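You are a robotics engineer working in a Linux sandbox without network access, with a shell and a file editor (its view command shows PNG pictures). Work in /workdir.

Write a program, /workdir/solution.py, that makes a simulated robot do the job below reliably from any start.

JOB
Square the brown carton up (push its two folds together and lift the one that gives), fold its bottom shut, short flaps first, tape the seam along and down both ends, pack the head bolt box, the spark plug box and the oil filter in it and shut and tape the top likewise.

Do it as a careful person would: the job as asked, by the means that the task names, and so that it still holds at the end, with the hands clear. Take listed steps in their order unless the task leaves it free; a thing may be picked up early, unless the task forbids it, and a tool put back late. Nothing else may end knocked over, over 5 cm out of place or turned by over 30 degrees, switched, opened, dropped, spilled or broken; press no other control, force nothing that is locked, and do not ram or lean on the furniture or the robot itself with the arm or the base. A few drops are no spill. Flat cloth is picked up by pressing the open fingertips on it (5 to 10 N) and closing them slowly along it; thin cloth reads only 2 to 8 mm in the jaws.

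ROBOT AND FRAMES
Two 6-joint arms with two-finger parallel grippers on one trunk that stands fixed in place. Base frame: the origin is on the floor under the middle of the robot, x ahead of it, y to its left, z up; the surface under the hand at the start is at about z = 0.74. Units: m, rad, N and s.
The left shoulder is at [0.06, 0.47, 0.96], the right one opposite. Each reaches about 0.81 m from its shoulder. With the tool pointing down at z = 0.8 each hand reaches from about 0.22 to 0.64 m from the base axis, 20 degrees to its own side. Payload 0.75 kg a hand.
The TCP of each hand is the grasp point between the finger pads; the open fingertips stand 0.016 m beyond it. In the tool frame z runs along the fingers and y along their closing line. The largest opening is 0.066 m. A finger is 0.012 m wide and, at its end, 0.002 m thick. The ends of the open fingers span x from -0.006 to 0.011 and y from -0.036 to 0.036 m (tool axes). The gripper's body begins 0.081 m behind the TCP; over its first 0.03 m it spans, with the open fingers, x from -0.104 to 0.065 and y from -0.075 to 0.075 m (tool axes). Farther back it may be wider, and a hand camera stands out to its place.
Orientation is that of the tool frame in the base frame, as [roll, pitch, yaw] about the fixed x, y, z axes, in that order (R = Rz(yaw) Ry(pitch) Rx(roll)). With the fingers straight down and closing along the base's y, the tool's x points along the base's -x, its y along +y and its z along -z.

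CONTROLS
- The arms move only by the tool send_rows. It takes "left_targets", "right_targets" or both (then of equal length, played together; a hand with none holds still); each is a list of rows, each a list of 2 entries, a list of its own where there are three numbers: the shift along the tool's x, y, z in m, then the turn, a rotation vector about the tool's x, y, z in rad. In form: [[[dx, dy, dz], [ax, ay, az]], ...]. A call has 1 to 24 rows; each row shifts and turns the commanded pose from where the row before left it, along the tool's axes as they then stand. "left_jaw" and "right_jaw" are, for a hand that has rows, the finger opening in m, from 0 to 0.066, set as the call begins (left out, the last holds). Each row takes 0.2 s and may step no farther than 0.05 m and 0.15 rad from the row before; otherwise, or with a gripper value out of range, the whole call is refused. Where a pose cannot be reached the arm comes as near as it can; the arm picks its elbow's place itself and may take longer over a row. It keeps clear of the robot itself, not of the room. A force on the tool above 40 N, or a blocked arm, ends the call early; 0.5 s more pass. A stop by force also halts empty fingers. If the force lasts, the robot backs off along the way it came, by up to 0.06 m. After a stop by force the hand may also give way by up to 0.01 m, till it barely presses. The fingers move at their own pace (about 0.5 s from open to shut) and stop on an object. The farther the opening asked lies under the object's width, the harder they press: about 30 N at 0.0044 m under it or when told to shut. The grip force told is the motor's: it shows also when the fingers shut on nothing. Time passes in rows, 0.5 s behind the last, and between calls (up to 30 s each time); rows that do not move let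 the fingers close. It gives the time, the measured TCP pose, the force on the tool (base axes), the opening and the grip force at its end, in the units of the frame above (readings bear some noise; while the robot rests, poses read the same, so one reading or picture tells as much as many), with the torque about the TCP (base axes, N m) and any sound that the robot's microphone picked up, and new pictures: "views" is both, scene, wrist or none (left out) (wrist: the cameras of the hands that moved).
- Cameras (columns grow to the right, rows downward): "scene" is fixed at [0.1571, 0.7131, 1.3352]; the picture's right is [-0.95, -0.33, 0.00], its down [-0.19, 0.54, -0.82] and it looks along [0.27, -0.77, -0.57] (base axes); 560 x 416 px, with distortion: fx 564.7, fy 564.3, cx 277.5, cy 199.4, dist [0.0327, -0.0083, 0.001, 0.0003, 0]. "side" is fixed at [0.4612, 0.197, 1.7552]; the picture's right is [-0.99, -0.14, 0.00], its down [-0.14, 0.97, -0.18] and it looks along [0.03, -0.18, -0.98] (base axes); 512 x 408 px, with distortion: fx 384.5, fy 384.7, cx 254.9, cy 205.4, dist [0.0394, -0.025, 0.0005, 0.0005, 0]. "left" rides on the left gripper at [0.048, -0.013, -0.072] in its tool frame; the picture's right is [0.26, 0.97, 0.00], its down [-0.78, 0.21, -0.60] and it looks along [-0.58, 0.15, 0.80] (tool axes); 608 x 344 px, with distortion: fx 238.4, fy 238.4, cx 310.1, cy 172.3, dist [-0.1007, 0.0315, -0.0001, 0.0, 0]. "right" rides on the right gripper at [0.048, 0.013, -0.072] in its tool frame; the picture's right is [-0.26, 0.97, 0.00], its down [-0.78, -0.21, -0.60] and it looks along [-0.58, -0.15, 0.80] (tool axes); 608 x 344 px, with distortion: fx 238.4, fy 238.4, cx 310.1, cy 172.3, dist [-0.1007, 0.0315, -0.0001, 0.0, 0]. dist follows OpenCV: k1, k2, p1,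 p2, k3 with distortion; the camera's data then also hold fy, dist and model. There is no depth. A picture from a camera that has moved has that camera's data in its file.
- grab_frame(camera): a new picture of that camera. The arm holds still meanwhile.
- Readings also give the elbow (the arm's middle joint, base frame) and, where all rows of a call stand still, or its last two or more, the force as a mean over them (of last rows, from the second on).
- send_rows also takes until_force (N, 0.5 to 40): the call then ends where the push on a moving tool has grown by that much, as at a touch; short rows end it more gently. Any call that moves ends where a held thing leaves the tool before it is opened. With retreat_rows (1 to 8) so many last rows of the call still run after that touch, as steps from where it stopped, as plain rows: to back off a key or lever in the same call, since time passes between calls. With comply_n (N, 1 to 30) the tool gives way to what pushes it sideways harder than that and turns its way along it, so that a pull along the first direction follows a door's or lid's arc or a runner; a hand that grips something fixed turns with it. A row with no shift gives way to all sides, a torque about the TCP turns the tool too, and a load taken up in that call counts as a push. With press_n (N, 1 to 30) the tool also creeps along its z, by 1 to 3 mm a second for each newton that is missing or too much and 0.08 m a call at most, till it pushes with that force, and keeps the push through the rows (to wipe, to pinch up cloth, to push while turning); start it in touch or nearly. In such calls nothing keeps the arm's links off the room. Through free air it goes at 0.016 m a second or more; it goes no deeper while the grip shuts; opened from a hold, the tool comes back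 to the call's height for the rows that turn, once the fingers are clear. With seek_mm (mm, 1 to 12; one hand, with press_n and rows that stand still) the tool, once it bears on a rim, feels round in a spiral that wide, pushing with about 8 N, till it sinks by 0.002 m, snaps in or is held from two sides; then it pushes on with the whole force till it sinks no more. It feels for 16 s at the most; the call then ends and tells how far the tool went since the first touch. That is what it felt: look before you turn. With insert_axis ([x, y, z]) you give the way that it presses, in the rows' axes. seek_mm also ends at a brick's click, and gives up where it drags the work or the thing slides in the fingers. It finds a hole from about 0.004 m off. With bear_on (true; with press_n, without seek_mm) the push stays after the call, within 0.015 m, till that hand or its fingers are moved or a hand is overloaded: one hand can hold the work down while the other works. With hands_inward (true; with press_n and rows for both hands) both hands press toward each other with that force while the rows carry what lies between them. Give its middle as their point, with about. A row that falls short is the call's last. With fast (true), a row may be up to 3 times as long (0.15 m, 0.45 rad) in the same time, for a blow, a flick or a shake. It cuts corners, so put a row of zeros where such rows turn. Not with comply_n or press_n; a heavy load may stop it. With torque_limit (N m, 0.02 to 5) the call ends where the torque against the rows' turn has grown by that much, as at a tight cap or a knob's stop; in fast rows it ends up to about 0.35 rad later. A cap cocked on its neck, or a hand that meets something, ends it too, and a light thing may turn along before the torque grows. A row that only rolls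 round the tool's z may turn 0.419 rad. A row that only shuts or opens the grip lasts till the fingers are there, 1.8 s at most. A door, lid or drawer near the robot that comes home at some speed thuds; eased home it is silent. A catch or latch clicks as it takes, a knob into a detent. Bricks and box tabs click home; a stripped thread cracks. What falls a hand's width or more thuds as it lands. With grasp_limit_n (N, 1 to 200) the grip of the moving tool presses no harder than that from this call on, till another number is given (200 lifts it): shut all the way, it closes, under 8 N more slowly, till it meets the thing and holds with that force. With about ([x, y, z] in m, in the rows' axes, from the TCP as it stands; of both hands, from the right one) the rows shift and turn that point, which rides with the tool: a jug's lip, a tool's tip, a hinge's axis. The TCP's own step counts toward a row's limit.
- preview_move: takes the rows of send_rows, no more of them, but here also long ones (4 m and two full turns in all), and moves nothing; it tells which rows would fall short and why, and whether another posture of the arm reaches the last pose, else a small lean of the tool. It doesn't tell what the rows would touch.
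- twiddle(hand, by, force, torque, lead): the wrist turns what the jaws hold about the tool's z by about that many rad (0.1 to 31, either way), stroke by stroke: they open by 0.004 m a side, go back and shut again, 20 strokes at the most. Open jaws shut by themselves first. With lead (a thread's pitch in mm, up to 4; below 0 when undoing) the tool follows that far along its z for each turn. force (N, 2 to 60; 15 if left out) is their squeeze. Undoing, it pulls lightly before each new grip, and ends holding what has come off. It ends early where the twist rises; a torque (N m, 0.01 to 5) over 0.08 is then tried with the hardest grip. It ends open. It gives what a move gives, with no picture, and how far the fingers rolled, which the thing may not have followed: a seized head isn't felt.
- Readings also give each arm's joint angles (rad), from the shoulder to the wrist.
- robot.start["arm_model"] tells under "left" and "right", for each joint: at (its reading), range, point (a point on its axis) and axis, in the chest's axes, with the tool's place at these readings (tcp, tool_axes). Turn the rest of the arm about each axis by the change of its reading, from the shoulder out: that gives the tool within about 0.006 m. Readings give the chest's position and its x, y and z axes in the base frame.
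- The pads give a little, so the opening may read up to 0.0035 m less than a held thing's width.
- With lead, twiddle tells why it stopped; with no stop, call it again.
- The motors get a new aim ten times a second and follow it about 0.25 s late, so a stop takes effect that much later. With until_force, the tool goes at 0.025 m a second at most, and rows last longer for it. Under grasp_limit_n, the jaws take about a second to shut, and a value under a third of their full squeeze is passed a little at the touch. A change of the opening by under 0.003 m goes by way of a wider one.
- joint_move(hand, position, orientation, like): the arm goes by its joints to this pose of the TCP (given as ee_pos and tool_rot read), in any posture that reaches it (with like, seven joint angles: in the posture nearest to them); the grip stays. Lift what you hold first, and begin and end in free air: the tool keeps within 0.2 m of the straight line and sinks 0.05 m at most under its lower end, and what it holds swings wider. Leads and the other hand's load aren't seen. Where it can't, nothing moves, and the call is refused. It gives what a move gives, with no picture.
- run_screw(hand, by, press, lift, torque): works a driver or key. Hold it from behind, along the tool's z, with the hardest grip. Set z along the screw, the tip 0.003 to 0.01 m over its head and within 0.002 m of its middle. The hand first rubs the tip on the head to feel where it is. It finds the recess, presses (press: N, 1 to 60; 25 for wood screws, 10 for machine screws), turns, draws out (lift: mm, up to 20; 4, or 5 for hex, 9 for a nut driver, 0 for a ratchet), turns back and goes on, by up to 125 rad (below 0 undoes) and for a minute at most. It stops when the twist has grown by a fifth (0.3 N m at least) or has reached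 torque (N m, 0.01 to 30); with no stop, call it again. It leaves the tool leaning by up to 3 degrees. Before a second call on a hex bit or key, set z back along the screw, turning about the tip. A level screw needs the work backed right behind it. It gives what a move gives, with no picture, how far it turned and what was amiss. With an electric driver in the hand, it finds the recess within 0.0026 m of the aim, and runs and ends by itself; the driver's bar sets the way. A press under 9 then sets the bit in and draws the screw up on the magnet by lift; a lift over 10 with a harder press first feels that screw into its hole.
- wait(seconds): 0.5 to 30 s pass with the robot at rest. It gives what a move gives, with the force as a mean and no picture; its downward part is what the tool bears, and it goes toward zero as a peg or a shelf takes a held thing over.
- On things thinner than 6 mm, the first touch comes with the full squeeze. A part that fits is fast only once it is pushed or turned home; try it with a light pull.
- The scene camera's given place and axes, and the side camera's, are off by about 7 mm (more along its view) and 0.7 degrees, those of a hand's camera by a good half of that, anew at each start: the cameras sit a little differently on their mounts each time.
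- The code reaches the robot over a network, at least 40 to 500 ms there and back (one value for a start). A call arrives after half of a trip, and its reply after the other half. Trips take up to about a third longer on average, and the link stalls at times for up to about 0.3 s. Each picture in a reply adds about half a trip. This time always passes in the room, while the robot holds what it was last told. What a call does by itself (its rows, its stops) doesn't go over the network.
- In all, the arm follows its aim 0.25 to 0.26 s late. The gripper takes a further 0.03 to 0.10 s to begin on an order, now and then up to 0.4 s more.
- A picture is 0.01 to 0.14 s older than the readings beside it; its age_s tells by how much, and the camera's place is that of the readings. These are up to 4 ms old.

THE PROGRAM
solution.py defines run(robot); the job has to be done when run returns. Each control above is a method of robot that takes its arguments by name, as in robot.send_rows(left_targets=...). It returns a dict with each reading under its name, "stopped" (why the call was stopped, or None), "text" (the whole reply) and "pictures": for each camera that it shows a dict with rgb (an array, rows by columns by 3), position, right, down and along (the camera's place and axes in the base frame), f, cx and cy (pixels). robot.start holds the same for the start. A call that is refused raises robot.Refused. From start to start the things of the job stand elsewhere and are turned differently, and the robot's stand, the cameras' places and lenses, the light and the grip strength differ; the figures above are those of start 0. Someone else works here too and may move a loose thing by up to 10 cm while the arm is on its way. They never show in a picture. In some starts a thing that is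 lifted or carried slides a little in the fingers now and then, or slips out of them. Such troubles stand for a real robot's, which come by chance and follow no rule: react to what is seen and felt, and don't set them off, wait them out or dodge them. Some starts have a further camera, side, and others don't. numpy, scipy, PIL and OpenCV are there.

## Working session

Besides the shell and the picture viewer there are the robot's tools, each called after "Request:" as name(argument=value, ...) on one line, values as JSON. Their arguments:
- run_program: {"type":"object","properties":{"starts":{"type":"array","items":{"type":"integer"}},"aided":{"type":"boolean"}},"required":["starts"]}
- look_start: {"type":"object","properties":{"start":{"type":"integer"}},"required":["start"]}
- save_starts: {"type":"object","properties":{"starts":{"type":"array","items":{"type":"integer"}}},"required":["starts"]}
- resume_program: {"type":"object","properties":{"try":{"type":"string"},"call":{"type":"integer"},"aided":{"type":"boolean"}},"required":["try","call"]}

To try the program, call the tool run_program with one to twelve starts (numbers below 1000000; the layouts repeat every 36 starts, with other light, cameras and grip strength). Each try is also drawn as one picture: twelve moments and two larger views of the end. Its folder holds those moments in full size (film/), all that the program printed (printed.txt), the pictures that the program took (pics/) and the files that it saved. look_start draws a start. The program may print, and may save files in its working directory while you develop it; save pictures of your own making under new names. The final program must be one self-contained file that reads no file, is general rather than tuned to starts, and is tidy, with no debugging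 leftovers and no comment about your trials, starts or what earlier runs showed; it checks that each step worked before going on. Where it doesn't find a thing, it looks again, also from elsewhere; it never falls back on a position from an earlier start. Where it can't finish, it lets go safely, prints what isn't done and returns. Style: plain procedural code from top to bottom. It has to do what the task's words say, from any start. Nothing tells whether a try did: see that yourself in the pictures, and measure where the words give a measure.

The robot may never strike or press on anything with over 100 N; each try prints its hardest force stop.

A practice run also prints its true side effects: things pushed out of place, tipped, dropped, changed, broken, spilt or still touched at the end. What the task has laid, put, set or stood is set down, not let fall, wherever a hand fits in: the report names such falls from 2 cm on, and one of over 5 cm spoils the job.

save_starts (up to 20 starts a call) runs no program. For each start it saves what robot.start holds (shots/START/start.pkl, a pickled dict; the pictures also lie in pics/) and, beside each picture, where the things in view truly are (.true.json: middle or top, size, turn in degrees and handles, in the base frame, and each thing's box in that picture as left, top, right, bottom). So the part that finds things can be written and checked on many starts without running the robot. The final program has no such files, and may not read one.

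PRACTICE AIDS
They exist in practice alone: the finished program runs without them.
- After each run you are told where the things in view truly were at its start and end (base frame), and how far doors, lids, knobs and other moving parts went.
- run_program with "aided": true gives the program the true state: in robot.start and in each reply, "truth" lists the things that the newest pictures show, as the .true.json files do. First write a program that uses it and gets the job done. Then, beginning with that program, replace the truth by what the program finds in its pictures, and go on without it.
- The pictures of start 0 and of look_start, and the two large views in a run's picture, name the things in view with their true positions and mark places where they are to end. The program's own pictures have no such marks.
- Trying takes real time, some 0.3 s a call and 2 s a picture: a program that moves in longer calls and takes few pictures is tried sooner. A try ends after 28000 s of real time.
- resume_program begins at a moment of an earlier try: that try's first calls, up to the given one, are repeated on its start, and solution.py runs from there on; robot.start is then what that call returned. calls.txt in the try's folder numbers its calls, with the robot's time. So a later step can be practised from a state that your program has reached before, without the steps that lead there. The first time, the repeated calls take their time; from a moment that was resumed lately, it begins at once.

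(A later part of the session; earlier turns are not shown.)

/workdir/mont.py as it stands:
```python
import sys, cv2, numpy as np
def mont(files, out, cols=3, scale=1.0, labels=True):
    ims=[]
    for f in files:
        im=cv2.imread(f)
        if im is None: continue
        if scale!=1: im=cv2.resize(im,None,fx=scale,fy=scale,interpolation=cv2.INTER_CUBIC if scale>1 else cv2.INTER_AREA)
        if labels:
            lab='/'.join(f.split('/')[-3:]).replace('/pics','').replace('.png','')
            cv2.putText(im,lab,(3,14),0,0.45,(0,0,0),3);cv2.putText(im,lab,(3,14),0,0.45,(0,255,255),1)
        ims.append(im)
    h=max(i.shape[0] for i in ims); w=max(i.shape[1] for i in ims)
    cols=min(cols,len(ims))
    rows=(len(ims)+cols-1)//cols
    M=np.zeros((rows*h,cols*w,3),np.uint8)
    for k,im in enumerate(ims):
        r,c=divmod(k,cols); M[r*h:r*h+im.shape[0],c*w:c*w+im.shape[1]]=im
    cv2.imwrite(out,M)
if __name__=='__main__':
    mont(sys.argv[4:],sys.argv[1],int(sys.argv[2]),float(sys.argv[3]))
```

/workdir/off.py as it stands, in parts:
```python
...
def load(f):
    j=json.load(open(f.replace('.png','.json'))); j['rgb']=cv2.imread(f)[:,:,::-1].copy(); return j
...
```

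```bash
cd /workdir && for f in e2 e6 e9 e11 e14 e15 e16; do echo "#### $f"; cat dev/$f.py; done
```

```text
#### e2
def carton():
    o,yaw=K['o'],K['yaw']; u=Rz(rad(yaw))[:,0]; v=Rz(rad(yaw))[:,1]
    return u,v,(lambda a,b,z: o+a*u+b*v+z*EZ)
def opened():
    OFF['right']=A(-16.8,12.5,-15.9,30.7,38.3,37.5)/1000; OFF['left']=A(-12.4,-10.6,8.8,10.6,8.9,82.9)/1000
    for h in OFF: reset(h)
    T=truth(); c=T['brown carton']; yaw=K['yaw']=c['yaw']; K['o']=A(*c['centre'][:2],TABLE); u,v,P=carton()
    RL=tool(yaw+15,45); RR=tool(yaw+180-10,55)
    fly({'left':tip(P(-0.13,0,0.12),RL),'right':tip(P(0.275,0,0.14),RR)},jaws={'left':0,'right':0})
    fly({'left':tip(P(-0.13,0,0.05),RL),'right':tip(P(0.275,0,0.05),RR)})
    fly({'left':tip(P(-0.13,0,0.02),RL),'right':tip(P(0.275,0,0.02),RR)},step=0.015)
    hit=feel({'left':-EZ,'right':-EZ},0.03)
    go({h:aim(h,(hit[h][2]+0.002-aim(h)[0][2])*EZ) for h in hit})
    go({'left':aim('left',0.017*u),'right':aim('right',-0.010*u)},step=0.004)
    feel({'right':-u},0.03,limit=0.005)
    pl=aim('left')[0]; pr=aim('right')[0]; K['pr']=pr
    W={'left':[],'right':[]}
    for b in rad(np.arange(5,91,5)):
        d=0.15*(1-np.cos(b)); e=0.008*min(1,b/0.3)*np.cos(b)
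        W['left'].append((pl+u*(d*0.8+e),RL)); W['right'].append((pr-u*d*0.2+EZ*(0.15*np.sin(b)-0.004-0.008*np.sin(b)),RR))
    for i in range(0,18,6): path({h:W[h][i:i+6] for h in W},step=0.015); snap('scene')
def overbent():
    u,v,P=carton(); p,R=aim('right'); log(p,aim('left')[0])
    go({'left':aim('left',-0.03*u)},step=0.02); snap('side')
    go({'left':aim('left',-0.08*u-0.04*v+0.12*EZ)})
    for k in range(1,5):
        go({'right':(p-u*0.02*k-EZ*0.013*k,R)},step=0.005); snap('side',k)
    go({'right':(p+u*0.02-EZ*0.02,R)},step=0.01); snap('side','back')
    go({'right':aim('right',0.06*u+0.06*EZ)},step=0.02); snap('scene','released')
    S['robot'].wait(seconds=5); snap('side','5s')
def run(robot): stages(robot,[opened,overbent])
#### e6
def opened(): pass
def finger(p,R,s): return (np.array(p)-0.016*R[:,2]-s*0.033*R[:,1],R)
def tipof(ps,s): return ps[0]+0.016*ps[1][:,2]+s*0.033*ps[1][:,1]
def here():
    c=TR['brown carton']; yaw=K['yaw']=c['yaw']; K['o']=A(*c['centre'][:2],TABLE); return carton()
def carton():
    o,yaw=K['o'],K['yaw']; u=Rz(rad(yaw))[:,0]; v=Rz(rad(yaw))[:,1]
    return u,v,(lambda a,b,z: o+a*u+b*v+z*EZ)
def overbent():
    u,v,P=here(); p,R=aim('right')
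    circ=lambda a: 0.15*(u*np.cos(rad(a))+EZ*np.sin(rad(a)))
    path({'right':[(p-circ(90)+circ(a)+0.004*u,R) for a in range(80,25,-10)]},step=0.03); snap('side','back')
    RR=tool(K['yaw']+180,70,90); C=lambda a: P(0.11,0,0.004)+circ(a)
    fly({'right':aim('right',0.04*u+0.06*EZ)})
    fly({'right':finger(C(30)+0.03*u+0.04*EZ,RR,-1)},jaws={'right':0.066})
    fly({'right':finger(C(30)+0.02*u-0.012*EZ,RR,-1)}); snap('side','regrip'); u,v,P=here()
    path({'right':[finger(C(a)-0.012*EZ,RR,-1) for a in range(30,86,5)]},step=0.015); snap('side',85)
    R=tool(K['yaw']+180,78,90); p=C(85)+0.002*u; p[2]=TABLE+0.155-0.066*np.cos(rad(78))
    go({'right':finger(p,R,-1)},step=0.005,turn=0.04); feel({'right':-EZ},0.024,step=0.003,limit=0.003); snap('side','pressed')
    go({'left':aim('left',-0.03*u)},step=0.02)
    go({'left':aim('left',-0.12*u-0.04*v+0.15*EZ)})
    q=tipof(aim('right'),1); last=85
    arc=lambda a: finger(q+circ(a)-circ(85),tool(K['yaw']+180,min(88,78+(a-85)/3),90),1)
    for a in (150,):
        path({'right':[arc(b) for b in np.arange(last+5,a+1,5)]},step=0.015); snap('side',a); last=a
    path({'right':[arc(b) for b in np.arange(145,94,-5)]},step=0.015); snap('side',95)
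    go({'right':aim('right',0.03*EZ)},step=0.01); snap('scene','released')
    S['robot'].wait(seconds=5); snap('side','5s')
def walls(c,B,half,tau,d):
    u=B[:,0]; d=B@d; out={}
    for (h,s),t in zip((('left',1),('right',-1)),rad(tau)):
        R=frame(s*u*np.cos(t)-d*np.sin(t),-d); out[h]=(c-s*half*u-R@A(-0.006,0,0.016),R)
    return out
def track(steps,**kw): return path({h:[s[h] for s in steps] for h in steps[0]},**kw)
def where(): log({k[13:]:(t['centre'],t.get('pivot')) for k,t in TR.items() if 'wall' in k or k=='brown carton'})
def stood():
    u,v,P=here(); B=np.column_stack([u,v,EZ]); c=P(0.008,0,0.10); d=unit(A(0,-1,1)); t0=(20,35)
    fly({'right':aim('right',0.10*u+0.08*EZ),'left':aim('left',0.08*EZ)})
    c2=P(0,0,0.17); B2=rv(-u*rad(90))@B
    turn=[walls(c2+(rv(-u*rad(a))@B)@A(0,0,0.021),rv(-u*rad(a))@B,0.108,(20,35-15*a/90),d) for a in range(0,91,10)]
    seq=[walls(c+0.16*EZ,B,0.15,t0,d),walls(c,B,0.135,t0,d)]+turn
    for h in ('left','right'): ready(h,[s[h] for s in seq],0.066)
    fly(seq[1]); snap('side','near')
    go(walls(c,B,0.118,t0,d),step=0.008); go(walls(c,B,0.108,t0,d),step=0.004); snap('side','held')
    track(turn[:1],step=0.02); snap('side','lifted')
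    track(turn[1:],step=0.02); snap('scene','turned')
    c3=P(0,0.021,0.1265)
    track([walls(c3,B2,0.108,(20,20),d)],step=0.008); snap('scene','down')
    go(walls(c3,B2,0.14,(20,20),d),step=0.006); snap('side','free'); where()
def run(robot): stages(robot,[opened,overbent,stood])
#### e9
def stood(): pass
def track(steps,**kw): return path({h:[s[h] for s in steps] for h in steps[0]},**kw)
def upright():
    a,b=A(*TR['brown carton left wall']['centre']),A(*TR['brown carton right wall']['centre']); c=(a+b)/2; u=unit((b-a)*A(1,1,0)); w=np.cross(EZ,u)
    return c,u,w,np.degrees(np.arctan2(u[1],u[0]))
def pad(p,R,n,s=0,gap=0):
    lift=0.006*abs(n@R[:,0])+0.002*(max(0,-s*n@R[:,1]) if s else abs(n@R[:,1]))
    return p+n*lift-R@A(0,s*gap/2,0.016),R
def flap(hinge,inward,a,r,out=0):
    t=rad(a); n=EZ*np.sin(t)-inward*np.cos(t)
    return hinge+r*(inward*np.sin(t)+EZ*np.cos(t))+(0.002+out)*n,n
def pinched():
    c,u,w,yaw=upright(); G=0.06; T=rad(25)
    def at(a,b):
        out={}
        for h,i in (('left',u),('right',-u)):
            z=i*np.sin(T)-EZ*np.cos(T); y=i*np.cos(T)+EZ*np.sin(T)
            out[h]=(c+(a-0.112)*i+(0.047+b)*EZ-G/2*y-0.016*z,frame(z,-w))
        return out
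    seq=[at(-0.04,0.11),at(-0.025,0.06)]+[at(r*np.sin(rad(a))-0.004*np.cos(rad(a)),r*np.cos(rad(a))+0.004*np.sin(rad(a))) for a in range(0,91,10) for r in [0.06-0.028*a/90]]+[at(0.032,-0.007)]
    for h in ('left','right'): ready(h,[s[h] for s in seq],G)
    fly(seq[1]); snap('side','near'); track(seq[2:],step=0.012); settle('left','right'); snap('side','down')
    for g in (0.035,0.018):
        go({h:aim(h) for h in seq[0]},jaws={'left':g,'right':g}); snap('side',g)
    S['robot'].wait(seconds=20); snap('scene','held')
    go({h:aim(h) for h in seq[0]},jaws={'left':0.05,'right':0.05})
    go({h:aim(h,-0.11*aim(h)[1][:,2]) for h in seq[0]},step=0.015); snap('side','free')
def shut():
    c,u,w,yaw=upright(); RL=frame(tool(yaw+20,42)[:,2],-w); RR=frame(tool(yaw+180+12,42)[:,2],-w)
    def at(a,r,out=0):
        return {h:(lambda p,n:pad(p,R,n))(*flap(c-s*0.077*w+0.0505*EZ,s*w,a,r,out)) for h,s,R in (('left',1,RL),('right',-1,RR))}
    seq=[at(0,0.13,0.03),at(0,0.062,0.024)]+[at(a,0.062-max(0,a-60)*0.0004) for a in range(0,91,10)]
    for h in ('left','right'): ready(h,[s[h] for s in seq],0)
    fly(seq[1]); settle('left','right'); snap('side','near'); track(seq[2:6],step=0.012); snap('side',30); track(seq[6:9],step=0.012); snap('side',60); track(seq[9:],step=0.012); settle('left','right')
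    feel({'left':-EZ,'right':-EZ},0.02,step=0.003,limit=0.002); snap('side','both'); snap('scene')
    S['robot'].wait(seconds=15)
def straddle(c,u,w,az,z,at=0): return (lambda R:(c+at*u+(0.0525+z+0.006*abs(R[2,0]))*EZ-0.016*R[:,2],R))(tool(az,35))
def held():
    c,u,w,yaw=upright(); K['c']=c,u,w,yaw
    seq=[straddle(c,u,w,yaw+30,z,-0.03) for z in (0.07,0.055,0.002)]
    fly({'right':aim('right',0.08*EZ+0.02*w),'left':aim('left',0.08*EZ-0.02*w)},step=0.015); snap('side','free'); fly({'right':aim('right',0.02*EZ+0.1*u)})
    ready('left',seq,0.066); fly({'left':seq[1]}); snap('side','over'); go({'left':seq[2]},step=0.01); settle('left'); snap('side','down')
    path({'left':[straddle(c,u,w,yaw+a,0.002,-0.03+0.025*(a-30)/27) for a in (40,50,57)]},step=0.01)
    feel({'left':-EZ},0.02,step=0.003,limit=0.004); snap('side','pressed')
    snap('scene')
def gun(cam='scene',tag=''):
    r=snap(cam,tag); g=TR['red tape gun']; p,R=pose('right'); c=A(*g['centre']); h=A(*g['handles'][0])
    log('   gun',g['centre'],g['yaw'],g['tilt'],'in tool: c',np.round(R.T@(c-p)*1000),'h',np.round(R.T@(h-p)*1000),[n for n in TR if 'carton' not in n and 'cloth' not in n and n not in K['names']])
    return r
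def inhand():
    g=TR['red tape gun']; p,R=pose('right'); h=R.T@(A(*g['handles'][0])-p); c=R.T@(A(*g['centre'])-p)
    d=np.arctan2(-(c-h)[0],(c-h)[2]); X=Ry(-d)@np.column_stack([EZ,EY,-EX]); K['X']=X; K['roller']=h+X@A(0.2355,-0.033,0); log('inhand',np.degrees(d))
def gunpose(c,lean,t=-EY):
    l=rad(lean); x=-EZ*np.cos(l)-t*np.sin(l); y=-t*np.cos(l)+EZ*np.sin(l); R=np.column_stack([x,y,np.cross(x,y)])@K['X'].T
    return c-R@K['roller'],R
def armed():
    K['names']=list(TR); g=TR['red tape gun']; Gr=Rz(rad(g['yaw'])); Gp=A(*g['centre'])
    R=tool(g['yaw'],90); p=Gp+Gr@A(-0.10,-0.017,0.010)
    fly({'right':aim('right',0.05*EZ-0.1*EY)})
    ready('right',[(p+0.25*EZ,R),(p,R)],0.066)
    fly({'right':(p+0.05*EZ,R)})
    fly({'right':(p,R)},step=0.015)
    go({'right':aim('right')},jaws={'right':0}); S['r']=S['robot'].wait(seconds=1); gun('right')
    path({'right':[(p+Gr@A(0.18*(1-np.cos(a)),0,0.28*np.sin(a)),R) for a in rad(np.arange(10,91,10))]},step=0.025); gun('right')
    q=A(0.52,-0.44,1.06)
    fly({'right':(q,tool(0,22))}); gun('side')
    fly({'right':(q,tool(0,48))}); gun('side'); inhand()
def run(robot): stages(robot,[stood,pinched,shut,held])
#### e11
def upright():
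    t=TR['brown carton']; yaw=t['yaw']; u=Rz(rad(yaw))[:,0]; w=np.cross(EZ,u); b=rad(TR['brown carton left wall']['now'])
    return A(*t['centre'])+0.077*(w*np.sin(b)+u*np.cos(b)),u,w,yaw
def ends(c,yaw,half,el=35):
    u=Rz(rad(yaw))[:,0]
    return {h:pad(c-s*half*u,tool(yaw+90-90*s,50+5*s),-s*u) for h,s in (('left',1),('right',-1))}
def turned():
    c,u,w,yaw=upright(); c1=c+0.005*EZ; c2=A(0.41,-0.15,c1[2])
    fly({'right':aim('right',0.08*EZ+0.02*w),'left':aim('left',0.08*EZ-0.02*w)},step=0.015)
    fly({'right':aim('right',0.02*EZ+0.14*u),'left':aim('left',0.02*EZ-0.14*u)})
    seq=[ends(c1+0.12*EZ,yaw,0.16),ends(c1,yaw,0.135),ends(c1,yaw,0.107)]+[ends(c1+(c2-c1)*t+0.015*EZ,yaw+(-45-yaw)*t,0.107) for t in np.linspace(0,1,7)]+[ends(c2-0.002*EZ,-45,0.107),ends(c2,-45,0.135)]
    for h in ('left','right'): ready(h,[s[h] for s in seq],0.066)
    fly(seq[1]); go(seq[2],step=0.006); snap('side','held'); track(seq[3:-2],step=0.015); snap('side','turned'); go(seq[-2],step=0.006); go(seq[-1],step=0.006)
    fly({'left':aim('left',0.12*EZ),'right':aim('right',A(-0.06,-0.08,0.10))}); snap('side','free')
def held():
    c,u,w,yaw=upright(); K['c']=c,u,w,yaw
    seq=[straddle(c,u,w,yaw-35,z,-0.03) for z in (0.09,0.055,0.002)]
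    ready('left',seq,0.066); fly({'left':seq[1]}); go({'left':seq[2]},step=0.01); settle('left')
    feel({'left':-EZ},0.02,step=0.003,limit=0.004); snap('side','pressed')
def inhand():
    g=TR['red tape gun']; p,R=pose('right'); h=R.T@(A(*g['handles'][0])-p); c=R.T@(A(*g['centre'])-p)
    d=np.arctan2((c-h)[0],(c-h)[2]); X=Rz(np.pi)@Ry(-d)@np.column_stack([EZ,EY,-EX]); K['X']=X; K['roller']=h+X@A(0.2355,-0.033,0); log('inhand',np.degrees(d))
def armed():
    K['names']=list(TR); g=TR['red tape gun']; Gr=Rz(rad(g['yaw'])); Gp=A(*g['centre'])
    p=Gp+Gr@A(-0.10,-0.017,0.010)
    for off in (0,3,-3,6,-6,9,-9):
        R=tool(g['yaw']+off,90,180)
        if abs(ik('right',p,R)[5])<2.97: break
    ready('right',[(p+0.25*EZ,R),(p,R)],0.066)
    fly({'right':(p+0.05*EZ,R)})
    fly({'right':(p,R)},step=0.015)
    go({'right':aim('right')},jaws={'right':0}); S['r']=S['robot'].wait(seconds=1); gun('right')
    path({'right':[(p+Gr@A(0.12*(1-np.cos(a)),0,0.30*np.sin(a)),Rz(rad(g['yaw']))@Ry(rad(10)*np.sin(a))@Rz(-rad(g['yaw']))@R) for a in rad(np.arange(10,91,10))]},step=0.025); gun('side'); inhand()
def both(tag): gun('scene',tag); S['robot'].grab_frame(camera='side')
def G(a,z,lean):
    c,u,w,yaw=K['c']; return gunpose(c-a*u+(0.0525+z)*EZ,lean,-u)
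def near():
    r=0.0125; p,R=aim('right'); q=S['right']['q']; goal=G(-0.17,0.0,5); d=ik('right',*goal)[5]-q[5]; log(np.degrees(q).round(),np.degrees(d))
    path({'right':[(p,Rz(-d*t)@R) for t in (0.2,0.4,0.6,0.8)]})
    fly({'right':goal}); gun('side'); inhand()
    fly({'right':G(-0.145,-0.05,5)},step=0.02); settle('right'); both('near')
def started():
    r=0.0125
    go({'right':G(-0.114-r+0.008,-0.05,5)},step=0.004); both('touch')
    go({'right':G(-0.114-r+0.008,-0.004,5)},step=0.005); both('up')
    path({'right':[G(-0.114-(r-0.006)*np.cos(a),(r-0.006)*np.sin(a),5+5*a) for a in rad(A(30,60,90))]+[G(-0.07,r-0.006,12)]},step=0.005); both('over')
def laid():
    r=0.0125
    p,R=aim('left'); path({'left':[(p-0.02*R[:,2]+0.02*EZ,R),(p-0.16*R[:,2]+0.02*EZ,R)]},step=0.02); both('left gone')
    go({'right':G(0.0,r-0.006,30)},step=0.008); both('mid')
    go({'right':G(0.09,r-0.006,42)},step=0.008); both('end')
def run(robot): stages(robot,[shut,turned,held,armed,near,started,laid])
#### e14
def see(tag,cam='side'): 
    snap(cam,tag); g=TR['red tape gun']; gc=A(*g['centre']); h=A(*g['handles'][0]); c,u,w,yaw=upright()
    d=unit(gc-h); y=unit(u-d*(u@d)); a=np.arctan2(0.017,0.094); gx=d*np.cos(a)-y*np.sin(a); gy=d*np.sin(a)+y*np.cos(a); ro=gc+0.1415*gx-0.05*gy
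    log('     roller a,w,z',np.round(A(-(ro-c)@u,(ro-c)@w,(ro-c)[2]-0.0525)*1000),'lean',round(np.degrees(np.arctan2(gx@u,-gx[2]))),g['yaw'],g['tilt'],'Mw %.2f Mt %.2f Mz %.2f'%(moment('right')@w,-moment('right')@u,moment('right')[2]),'left',np.round((pose('left')[0]-aim('left')[0])*1000))
    return A(-(ro-c)@u,(ro-c)@w,(ro-c)[2]-0.0525)
def Gf(a,z,lean,Fa=0,Fz=0):
    c,u,w,yaw=K['c']; l=rad(lean); dr=0.2355*A(-np.cos(l),np.sin(l))-0.033*A(np.sin(l),np.cos(l))
    p=G(a,z,lean)[0]; R=G(a,z,lean+11.5*(dr@A(Fa,Fz)))[1]
    return p-0.004*Fa*u+0.0022*Fz*EZ+0.008*w,R
def ripped(r): return 'heard' in r['text'] and 'rip' in r['text'].split('heard')[-1].split('\n')[0]
r0=0.0125
def probe():
    go({'left':aim('left',-0.03*EZ)},step=0.005); lean=-21
    for N in (2.5,3.5,4.5,5.5,6.5):
        go({'right':Gf(-0.114-r0-0.003,-0.065,lean)},step=0.01)
        a=go({'right':Gf(-0.114-r0,-0.065,lean,N)},step=0.006); see(N)
        b=go({'right':Gf(-0.114-r0,-0.04,lean,N,1)},step=0.005); see(N)
        if ripped(a) or ripped(b): break
        go({'right':Gf(-0.114-r0-0.003,-0.04,lean)},step=0.01)
    K['N']=N+0.5
def over():
    N=K['N']
    go({'right':Gf(-0.114-r0,0,-21,N,1)},step=0.005); see('top')
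    for t in (30,60,90):
        path({'right':[Gf(-0.114-r0*np.cos(a),r0*np.sin(a),-21+t/5,N*np.cos(a)+np.sin(a),np.cos(a)-N*np.sin(a)) for a in rad(A(t-15,t))]},step=0.005); see(t)
    go({'right':Gf(-0.06,r0,10,1,-N)},step=0.006); see('on')
def side():
    c,u,w,yaw=K['c']; N=K['N']
    R=tool(-85,35); at=lambda z:(c+0.066*w-0.0*u+(0.0525+z+0.005)*EZ-0.016*R[:,2],R)
    p,R0=aim('left'); path({'left':[(A(p[0],p[1],at(0.02)[0][2]),R0),at(0.02)]},step=0.012,jaws={'left':0.03}); 
    go({'left':at(-0.045)},step=0.008); see('side')
    go({'right':Gf(0.0,r0,30,1,-N)},step=0.008); see('mid')
    go({'right':Gf(0.10,r0,50,1,-N)},step=0.008); see('end')
def down():
    N=K['N']
    for t in (0,30,60,90):
        path({'right':[Gf(0.114+r0*np.sin(a),r0*np.cos(a),52+t/12,np.cos(a)-N*np.sin(a),-N*np.cos(a)-np.sin(a)) for a in rad(A(max(0,t-15),t))]},step=0.005); see(t)
    go({'right':Gf(0.114+r0,-0.03,60,-N,-1)},step=0.005); see('down')
    go({'right':Gf(0.114+r0,-0.06,60,-N,-1)},step=0.005); see('down')
    go({'right':Gf(0.114+r0+0.02,-0.06,58)},step=0.008)
    go({'right':Gf(0.114+r0+0.05,0.08,35)},step=0.015); see('away')
    fly({'left':aim('left',0.09*EZ)},step=0.015)
    c,u,w,yaw=K['c']; e=c-0.114*u+0.03*EZ; R=tool(-85,30); fly({'left':(e-0.17*R[:,2]+0.02*w,R)},jaws={'left':0.066}); see('watch','left'); snap('scene')
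def run(robot): stages(robot,[near,probe,over,side,down])
#### e15
def down():
    N=K['N']; c,u,w,yaw=K['c']; L=68
    def put(a,z,dw=0,**k):
        p,R=G(a,z,L); return go({'right':(p+dw*w,R)},step=0.005,**k)
    go({'left':aim('left',-0.015*EZ)},step=0.005); see('top')
    go({'right':Gf(0.13,r0,55,1,-N*0.4)},step=0.005); see('edge')
    a,z=0.14,-0.005; put(a,z); m=see('off'); dw=-m[1]; a+=0.135-m[0]; z+=-0.03-m[2]; put(a,z,dw); m=see('fix')
    for k in range(12):
        a-=0.006; r=put(a,z,dw); m=see(k)
        if ripped(r): break
    for k in range(4):
        z-=0.010; r=put(a,z,dw); m=see('down')
    K['azw']=a,z,dw
def off():
    a,z,dw=K['azw']; c,u,w,yaw=K['c']
    go({'right':G(0.16,-0.05,68)},step=0.008); see('free')
    go({'right':Gf(0.114+r0+0.03,0.02,45)},step=0.015); see('away')
    go({'right':Gf(0.114+r0+0.0,0.08,25)},step=0.015); see('away')
    fly({'left':aim('left',0.11*EZ)},step=0.015)
    e=c-0.114*u+0.03*EZ; R=tool(-85,30); fly({'left':(e-0.17*R[:,2]+0.02*w,R)},jaws={'left':0.066}); see('watch','left'); snap('scene')
def run(robot): stages(robot,[side,down,off])
#### e16
def look(h,cam,target,up):
    s=1 if h=='right' else -1
    C=np.column_stack([unit(A(-0.26*s,0.97,0)),unit(A(-0.78,-0.21*s,-0.60)),unit(A(-0.58,-0.15*s,0.80))]); C=Rot.from_matrix(C).as_matrix()
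    z=unit(target-cam); x=unit(np.cross(-np.asarray(up,float),z)); R=np.column_stack([x,np.cross(z,x),z])@Rx(-0.33)@C.T
    return cam-R@A(0.048,0.013*s,-0.072),R
def shape():
    OFF['right']=A(-16.8,12.5,-15.9,30.7,38.3,37.5)/1000; OFF['left']=A(-12.4,-10.6,8.8,10.6,8.9,82.9)/1000
    for h in OFF: reset(h)
    p=A(0.40,-0.16,0.86); D=[]
    L=look('left',A(0.40,0.26,0.96),p+0.10*EZ,-EZ)
    ready('left',[L],0.066)
    def shot():
        r=S['robot'].grab_frame(camera='left'); D.append(dict(pic=r['pictures']['left'],read=(A(*S['r']['left_ee_pos']),rpy(S['r']['left_tool_rot'])),L=pose('left'),R=pose('right')))
    for az,gap in ((0,0.066),(90,0.066),(90,0.035),(90,0.0)):
        fly({'right':(p,tool(az,90))},jaws={'right':gap}); settle('right'); shot()
    ready('right',[(A(0.40,-0.02,0.96),tool(90,0))],0.066); shot()
    pickle.dump(D,open('shape.pkl','wb'))
def run(robot): stages(robot,[shape])
```

```bash
cd /workdir && cat an2.py an3.py off.py; ls shots/0 shots/0/*; cat shots/24/pics/*scene*.true.json | head -c 3500
```

```text
for f in ('lib0','kin','lib1','vis0'): exec(open(f'dev/{f}.py').read())
import pickle,sys
np.set_printoptions(linewidth=220,suppress=True,precision=1)
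def feats(rgb):
    f=cv2.GaussianBlur(rgb.astype(np.float32),(0,0),0.7); s=f.sum(2)+1
    return (f[...,0]-f[...,2])/s, s/3
def segs(m):
    # (a,b,outward,kind)
    a,b,c,d,e=m
    zl=lambda u:0.0077+ (u+0.11)/0.15*0.0052
    L=[]
    for s in (1,-1):
        L.append(((-0.10,s*(0.122+a),zl(-0.10)),(0.03,s*(0.122+a),zl(0.03)),(0,s,0),0))
        L.append(((0.05,s*(0.1255+b),0.013),(0.25,s*(0.1255+b),0.013),(0,s,0),0))
        L.append(((-0.106+c,s*0.06,zl(-0.106)),(-0.106+c,s*0.115,zl(-0.106)),(-1,0,0),0))
        L.append(((0.259+d,s*0.06,0.013),(0.259+d,s*0.115,0.013),(1,0,0),0))
        L.append(((0.038+e,s*0.06,0.012),(0.038+e,s*0.115,0.012),(1,0,0),1))
    return L
def samples(m,o,Rc):
    P=[];N=[];K=[]
    for a,b,n,k in segs(m):
        a,b=np.array(a),np.array(b); n_=int(np.linalg.norm(b-a)/0.008+0.5)
        for t in np.linspace(0,1,max(n_,6) if k<2 else 2):
            P.append(o+Rc@(a+(b-a)*t)); N.append(Rc@np.array(n,float)); K.append(k)
    return np.array(P),np.array(N),np.array(K)
def measure(F,c,P,N,K,rng):
    br,lum=F; H,W=br.shape; out=[]
    ts=np.linspace(-rng,rng,61)
    for i,(p,n,k) in enumerate(zip(P,N,K)):
        uv=proj(c,p+ts[:,None]*n)
        if uv.min()<2 or uv[:,0].max()>W-3 or uv[:,1].max()>H-3: continue
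        b=map_coordinates(br,uv[:,::-1].T,order=1); l=map_coordinates(lum,uv[:,::-1].T,order=1)
        if k==0:
            if l.min()<60: continue
            g=-np.gradient(b); j=g.argmax()
            if b[:5].mean()-b[-5:].mean()<0.05 or j<3 or j>57: continue
            w=np.maximum(g-0.5*g[j],0)*(np.abs(np.arange(61)-j)<12)
        else:
            if min(l[:4].mean(),l[-4:].mean())<90 or l.min()>0.8*np.median(l): continue
            w=np.maximum((np.median(l)+l.min())/2-l,0)
        t=(w*ts).sum()/w.sum()
        out.append((i,*proj(c,p+t*n)[0]))
    return np.array(out)
def resid(c,P,N,obs):
    i=obs[:,0].astype(int); T=np.cross(N[i],EZ)
    a=proj(c,P[i]); b=proj(c,P[i]+T*0.002); t=(b-a); t/=np.linalg.norm(t,axis=1)[:,None]
    d=obs[:,1:]-a; return d[:,0]*t[:,1]-d[:,1]*t[:,0]
def moved(c,x):
    c=dict(c); c['p']=c['p']+x[:3]; c['R']=rv(x[3:6])@c['R']; return c
OUT={}
for st,o,yaw in ((24,A(0.418,-0.036,0.74),-90),(0,A(0.434,-0.055,0.74),-99.8)):
    D,T=pickle.load(open(f'runs/007_start{st}/fric.pkl','rb')); Rc=Rz(rad(yaw))
    m=np.zeros(5); P,N,K=samples(m,o,Rc)
    for d in D:
        F=feats(d['pic']['rgb']); c0=camof(d['pic']); x=np.zeros(6)
        for rng in (0.035,0.025,0.012,0.007,0.007):
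            obs=measure(F,moved(c0,x),P,N,K,rng)
            if len(obs)<10: continue
            x=least_squares(lambda x:np.r_[resid(moved(c0,x),P,N,obs),x[:3]/0.02,x[3:]/0.06],x,loss='soft_l1',f_scale=1).x
        d['obs']=obs; d['x']=x; d['rms']=np.median(np.abs(resid(moved(c0,x),P,N,obs))) if len(obs)>9 else 9
        if st==24 and len(OUT)==0 and (D.index(d) if False else 1): pass
    for d in D[0:8]+D[28:36]: print(d['h'],len(d['obs']),round(d['rms'],2),d['x'][:3]*1000,np.degrees(d['x'][3:]))
    OUT[st]=(D,o,Rc)
pickle.dump(OUT,open('cal.pkl','wb'))
src=open('an2.py').read().split('OUT={}')[0]; exec(src)
OUT=pickle.load(open('cal.pkl','rb'))
def grav(q):
    a=q[1]+BEND; f=q[1]+q[2]; R=Ry(f)@Rz(q[3])@Ry(q[4])
    return np.sin(a),np.sin(f),R[0,2]
def model(d,x,kind):
    h=d['h']; c=camof(d['pic']); p,R=d['meas']; q=ik(h,p,R)
    Rm=R.T@c['R']; pm=R.T@(c['p']-p)
    dq=np.zeros(6)
    if 'q' in kind: dq=x[:6].copy()
    if 'g' in kind:
        ga,gf,gh=grav(q); dq[1]+=x[12]*(ga+0.6*gf+0.25*gh); dq[2]+=x[13]*(gf+0.4*gh); dq[4]+=x[14]*gh
    if 'b' in kind: dq+=x[15:21]*d['dir']
    p2,R2=fk(h,q+dq)[:2]
    if 'w' in kind: R2=rv(x[21:24])@R2; p2=p2+x[24:27]
    if 't' in kind: p2=p2+R2@x[27:30]; R2=R2@rv(x[30:33])
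    c['p']=p2+R2@(pm+x[6:9]); c['R']=R2@rv(x[9:12])@Rm
    return c,p2,R2
sig=np.r_[[0.05]*6,[0.004]*3,[0.007]*3,[0.05]*3,[0.02]*6,[0.06]*3,[0.01]*3,[0.01]*3,[0.06]*3]
for st,(D,o,Rc) in OUT.items():
  P,N,K=samples(np.zeros(5),o,Rc)
  for h in ('right','left'):
    ds=[d for d in D if d['h']==h and len(d['obs'])>30]
    for kind in ('q','qg','qgb','w','wt','qgwt'):
        def f(x):
            return np.concatenate([resid(model(d,x,kind)[0],P,N,d['obs']) for d in ds]+[x/sig])
        r=least_squares(f,np.zeros(33),loss='soft_l1',f_scale=1,x_scale=sig,max_nfev=15); x=r.x
        e=np.array([np.r_[(model(d,x,kind)[1]-d['meas'][0])*1000,np.degrees(logm(model(d,x,kind)[2]@d['meas'][1].T))] for d in ds])
        print(st,h,kind,round(r.cost),round(np.median(np.abs(r.fun)),2),'dq',x[:6]*1000,'mnt',x[6:9]*1000,np.degrees(x[9:12]),'g',x[12:15]*1000,'b' if 'b' in kind else '',x[15:21]*1000 if 'b' in kind else '','tcp',e.mean(0),e.std(0))
import sys,json,glob,pickle
import numpy as np
np.set_printoptions(suppress=True,precision=3,linewidth=200)
RESUME=None
exec(open('/workdir/dev/base.py').read().replace("open('log.txt','w')","None")); exec(open('/workdir/dev/vis0.py').read())
def load(f):
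    j=json.load(open(f.replace('.png','.json'))); j['rgb']=cv2.imread(f)[:,:,::-1].copy(); return j
def things(n):
    T={}
    for f in glob.glob(f'/workdir/shots/{n}/pics/*.true.json'):
        for t in json.load(open(f))['things']: T[t['name']]=t
    return T
shots/0/start.pkl

shots/0:
pics
start.pkl

shots/0/pics:
000_left.json
000_left.png
000_left.true.json
000_right.json
000_right.png
000_right.true.json
000_scene.json
000_scene.png
000_scene.true.json
000_side.json
000_side.png
000_side.true.json
{"time_s": 0.0, "things": [{"name": "brown carton", "centre": [0.418, -0.036, 0.742], "size": [0.22, 0.101, 0.004], "yaw": -90.0, "tilt": 0, "foot_top_z": [0.74, 0.743], "box": [221, 225, 267, 244]}, {"name": "head bolt box", "centre": [0.532, 0.33, 0.763], "size": [0.138, 0.04, 0.03], "yaw": -78.0, "tilt": 0, "foot_top_z": [0.748, 0.778], "box": [96, 283, 150, 364]}, {"name": "brown carton inside", "top": [0.373, -0.036, 0.818], "size": [0.208, 0.138], "yaw": -90.0}, {"name": "spark plug box", "centre": [0.454, 0.313, 0.761], "size": [0.09, 0.048, 0.026], "yaw": -78.0, "tilt": 0, "foot_top_z": [0.748, 0.774], "box": [144, 301, 189, 359]}, {"name": "oil filter", "centre": [0.376, 0.297, 0.775], "size": [0.056, 0.056, 0.054], "yaw": -78.0, "tilt": 0, "foot_top_z": [0.748, 0.802], "box": [193, 318, 203, 351]}, {"name": "order board", "centre": [0.449, 0.312, 0.749], "size": [0.16, 0.27, 0.018], "yaw": -78.0, "tilt": 0, "foot_top_z": [0.74, 0.758], "box": [84, 281, 223, 391]}, {"name": "brown carton left bottom flap", "centre": [0.333, -0.001, 0.748], "handles": [[0.303, -0.025, 0.749]], "moves": "turns", "axis": [0.0, -1.0, 0.03], "pivot": [0.371, -0.001, 0.748], "now": 0.0, "shut_open": [90.0, 0.0], "box": [265, 186, 324, 254]}, {"name": "brown carton front bottom flap",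 "centre": [0.329, -0.036, 0.742], "handles": [[0.299, 0.0, 0.742]], "moves": "turns", "axis": [0.0, 1.0, 0.0], "pivot": [0.367, -0.036, 0.742], "now": 0.0, "shut_open": [90.0, 0.0], "box": [267, 176, 337, 256]}, {"name": "brown carton left wall", "centre": [0.418, -0.001, 0.748], "moves": "turns", "axis": [-1.0, 0.0, 0.0], "pivot": [0.418, -0.076, 0.749], "now": 2.0, "shut_open": [90.0, 0.0], "box": [223, 172, 293, 242]}, {"name": "brown carton back bottom flap", "centre": [0.329, -0.186, 0.751], "handles": [[0.299, -0.221, 0.751]], "moves": "turns", "axis": [0.0, -1.0, 0.0], "pivot": [0.367, -0.186, 0.751], "now": 0.0, "shut_open": [90.0, 0.0], "box": [295, 118, 358, 196]}, {"name": "brown carton back wall", "centre": [0.418, -0.186, 0.751], "moves": "turns", "axis": [-1.0, 0.0, 0.0], "pivot": [0.418, -0.296, 0.749], "now": 178.0, "shut_open": [90.0, 0.0], "box": [252, 106, 329, 186]}, {"name": "brown carton left top flap", "centre": [0.503, -0.001, 0.748], "handles": [[0.533, -0.001, 0.748]], "moves": "turns", "axis": [0.0, 1.0, -0.03], "pivot": [0.465, -0.001, 0.748], "now": 0.0, "shut_open": [90.0, 0.0], "box": [191, 162, 252, 225]}, {"name": "brown carton front top flap", "centre": [0.507, -0.036, 0.742], "handles": [[0.537, -0.036, 0.742]], "moves": "turns", "axis": [0.0, -1.0, 0.0], "pivot": [0.469, -0.036, 0.742], "now": 0.0, "shut_open": [90.0, 0.0], "box": [190, 161, 252, 225]}, {"name": "brown carton back top flap", "centre": [0.507, -0.186, 0.751], "handles": [[0.537, -0.186, 0.751]], "moves": "turns", "axis": [0.0, 1.0, 0.0], "pivot": [0.469, -0.186, 0.751], "now": 0.0, "shut_open": [90.0, 0.0], "box": [222, 97, 283, 170]}, {"name": "red tape gun", "centre": [0.448, -0.42, 0.769], "size": [0.307, 0.125, 0.058], "yaw": 0.0, "tilt": 0, "foot_top_z": [0.74, 0.798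], "handles": [[0.354, -0.438, 0.769]], "box": [268, 47, 378, 91]}]}
```

```bash
cd /workdir && python3 mont.py v/a.png 2 1.3 shots/24/pics/000_scene.png shots/24/pics/000_side.png shots/24/pics/000_left.png shots/24/pics/000_right.png && python3 lay2.py; cat lay2.py; ls v
```

```text
0 C 0.43 -0.06 -100 G - B 0.46 0.28 -105 || 1 C 0.42 -0.06 -68 G - B 0.55 0.33 174
2 C 0.41 -0.07 -89 G - B 0.41 0.24 138 || 3 C 0.38 -0.12 -86 G 0.51 -0.47 -2 B 0.54 0.18 -93
4 C 0.46 -0.15 -86 G - B 0.55 0.14 -136 || 5 C - G - B -
6 C 0.43 -0.14 -94 G - B 0.41 0.18 124 || 7 C 0.44 -0.11 -89 G - B 0.49 0.23 70
8 C 0.33 -0.14 -95 G 0.48 -0.55 -7 B 0.43 0.14 -136 || 9 C - G - B -
10 C 0.41 -0.14 -65 G - B 0.47 0.14 74 || 11 C 0.44 -0.16 -84 G - B 0.48 0.15 -59
12 C 0.40 -0.20 -93 G - B 0.46 0.12 116 || 13 C 0.42 -0.09 -90 G - B 0.41 0.26 -94
14 C 0.47 -0.15 -87 G 0.43 -0.49 -14 B 0.52 0.20 14 || 15 C 0.44 -0.19 -63 G 0.48 -0.53 2 B 0.48 0.17 135
16 C 0.46 -0.08 -93 G - B 0.51 0.24 78 || 17 C 0.42 -0.19 -90 G - B 0.49 0.15 -178
18 C 0.43 -0.12 -106 G - B 0.51 0.25 80 || 19 C 0.39 -0.10 -85 G 0.46 -0.43 19 B -
20 C 0.47 -0.10 -110 G - B 0.49 0.27 -68 || 21 C 0.47 -0.21 -98 G - B 0.50 0.04 78
22 C 0.41 -0.08 -72 G - B 0.44 0.32 -115 || 23 C 0.44 -0.19 -84 G - B 0.41 0.10 19
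24 C 0.42 -0.04 -90 G 0.45 -0.42 0 B 0.45 0.31 -78 || 25 C 0.42 -0.21 -81 G 0.39 -0.62 6 B 0.49 0.17 -162
26 C 0.38 -0.12 -87 G - B 0.50 0.24 64 || 27 C 0.42 -0.09 -90 G - B 0.49 0.20 -158
28 C - G 0.55 -0.51 -4 B - || 29 C 0.40 -0.04 -83 G 0.44 -0.37 9 B 0.50 0.28 2
30 C 0.44 -0.08 -82 G - B 0.55 0.28 -158 || 31 C 0.47 -0.13 -67 G - B 0.46 0.22 111
32 C - G - B 0.47 0.16 -87 || 33 C - G - B 0.54 0.21 45
34 C 0.40 -0.11 -119 G - B 0.39 0.26 159 || 35 C 0.39 -0.15 -88 G - B 0.43 0.16 -22
import pickle,json,glob
exec(open('dev/base.py').read()); exec(open('dev/vis0.py').read())
out=[]
for s in range(36):
    d=pickle.load(open(f'shots/{s}/start.pkl','rb')); T={}
    for f in glob.glob(f'shots/{s}/pics/*.true.json'):
        j=json.load(open(f)); j=j if isinstance(j,list) else j.get('things',j)
        for t in j: T[t['name']]=t
    g=lambda n:'%.2f %.2f %d'%(*T[n]['centre'][:2],T[n]['yaw']) if n in T else '-'
    print(s,'C',g('brown carton'),'G',g('red tape gun'),'B',g('order board'),end=' || ' if s%2==0 else '\n')
    pic=d['pictures'].get('side',d['pictures']['scene']); im=np.ascontiguousarray(ortho(pic,camof(pic),0.74,0.1,0.8,-0.7,0.5,0.0045)[:,:,::-1])
    for x in (0.25,0.6): r=int((0.8-x)/0.0045); im[r,::3]=(0,0,255)
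    P=[A(0.41,-0.155)+Rz(rad(-42))[:2,:2]@A(a*0.114,b*0.079) for a,b in ((1,1),(1,-1),(-1,-1),(-1,1))]
    cv2.polylines(im,[np.int32([((0.5-p[1])/0.0045,(0.8-p[0])/0.0045) for p in P])],True,(255,0,0),1)
    cv2.putText(im,str(s),(2,14),0,0.5,(0,255,255),1); out.append(im)
cv2.imwrite('v/a.png',np.vstack([np.hstack(out[i:i+6]) for i in range(0,36,6)]))
a.png
b.png
```

View /workdir/v/a.png

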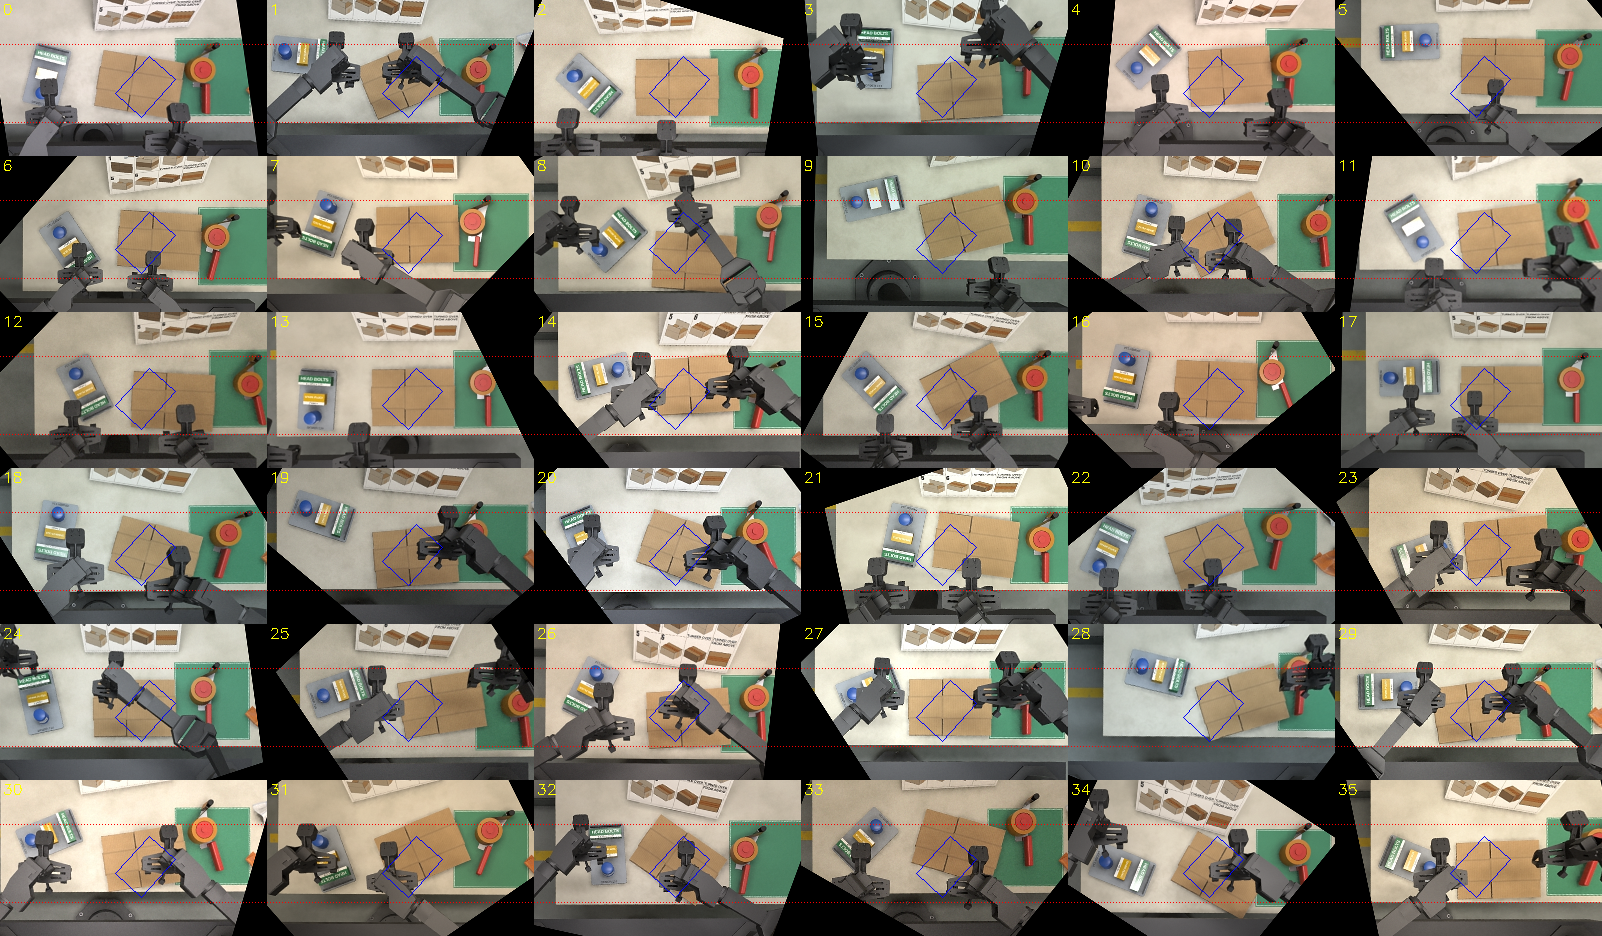

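```bash
cd /workdir
python3 - <<'E'
import cv2,numpy as np
ims=[cv2.resize(cv2.imread(f'/workdir/shots/{s}/pics/000_scene.png'),(272,202),interpolation=cv2.INTER_AREA) for s in range(36)]
for s,i in enumerate(ims): cv2.putText(i,str(s),(2,14),0,0.5,(0,255,255),1)
cv2.imwrite('/workdir/v/a.png',np.vstack([np.hstack(ims[i:i+6]) for i in range(0,36,6)]))
E
cat shots/24/pics/000_left.json; python3 -c "
import pickle
d=pickle.load(open('/workdir/shots/24/start.pkl','rb')); print({k:(v if k not in('pictures','text','arm_model') else '..') for k,v in d.items()}); print({k:v for k,v in d['pictures']['left'].items() if k!='rgb'})"
```

```text
{"position": [0.4194, 0.2701, 1.0512], "right": [-0.2539, 0.9672, 0.0097], "down": [0.7828, 0.1996, 0.5894], "along": [0.5682, 0.1573, -0.8077], "f": 238.4, "cx": 310.1, "cy": 172.3, "fy": 238.4, "dist": [-0.1007, 0.0315, -0.0001, 0.0, 0], "model": "radial", "age_s": 0.038}{'stopped': None, 'text': '..', 'clock': 0.0, 'left_ee_pos': [0.4674, 0.2841, 0.9784], 'left_tool_rot': [3.134, -0.01, 3.14], 'left_ft_force': [0.1, 0.1, -0.6], 'left_wrist_torque': [0.0, 0.04, 0.0], 'left_finger_gap': 0.0659, 'left_gripper_force': 0.0, 'left_joint angles': [0.429, 0.332, 0.0, 1.393, -0.002, 1.429, 0.426], 'left_elbow': [0.1999, 0.4058, 1.224], 'right_ee_pos': [0.3501, -0.053, 1.012], 'right_tool_rot': [-3.129, -0.007, 3.142], 'right_ft_force': [0.8, 1.3, 0.1], 'right_wrist_torque': [0.01, 0.02, -0.01], 'right_finger_gap': 0.0659, 'right_gripper_force': 0.1, 'right_joint angles': [0.963, 0.571, 0.0, 0.894, -0.002, 1.691, 0.962], 'right_elbow': [0.1811, -0.2963, 1.1801], 'chest position': [0.0, 0.0, 0.9599], 'chest axes': [[1.0, 0.0004, 0.0], [-0.0004, 1.0, 0.0], [0.0, 0.0, 1.0]], 'pictures': '..', 'arm_model': '..'}
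{'position': array([0.4194, 0.2701, 1.0512]), 'right': array([-0.2539,  0.9672,  0.0097]), 'down': array([0.7828, 0.1996, 0.5894]), 'along': array([ 0.5682,  0.1573, -0.8077]), 'f': 238.4, 'cx': 310.1, 'cy': 172.3, 'fy': 238.4, 'dist': array([-1.007e-01,  3.150e-02, -1.000e-04,  0.000e+00,  0.000e+00]), 'model': 'radial', 'age_s': 0.038}
```

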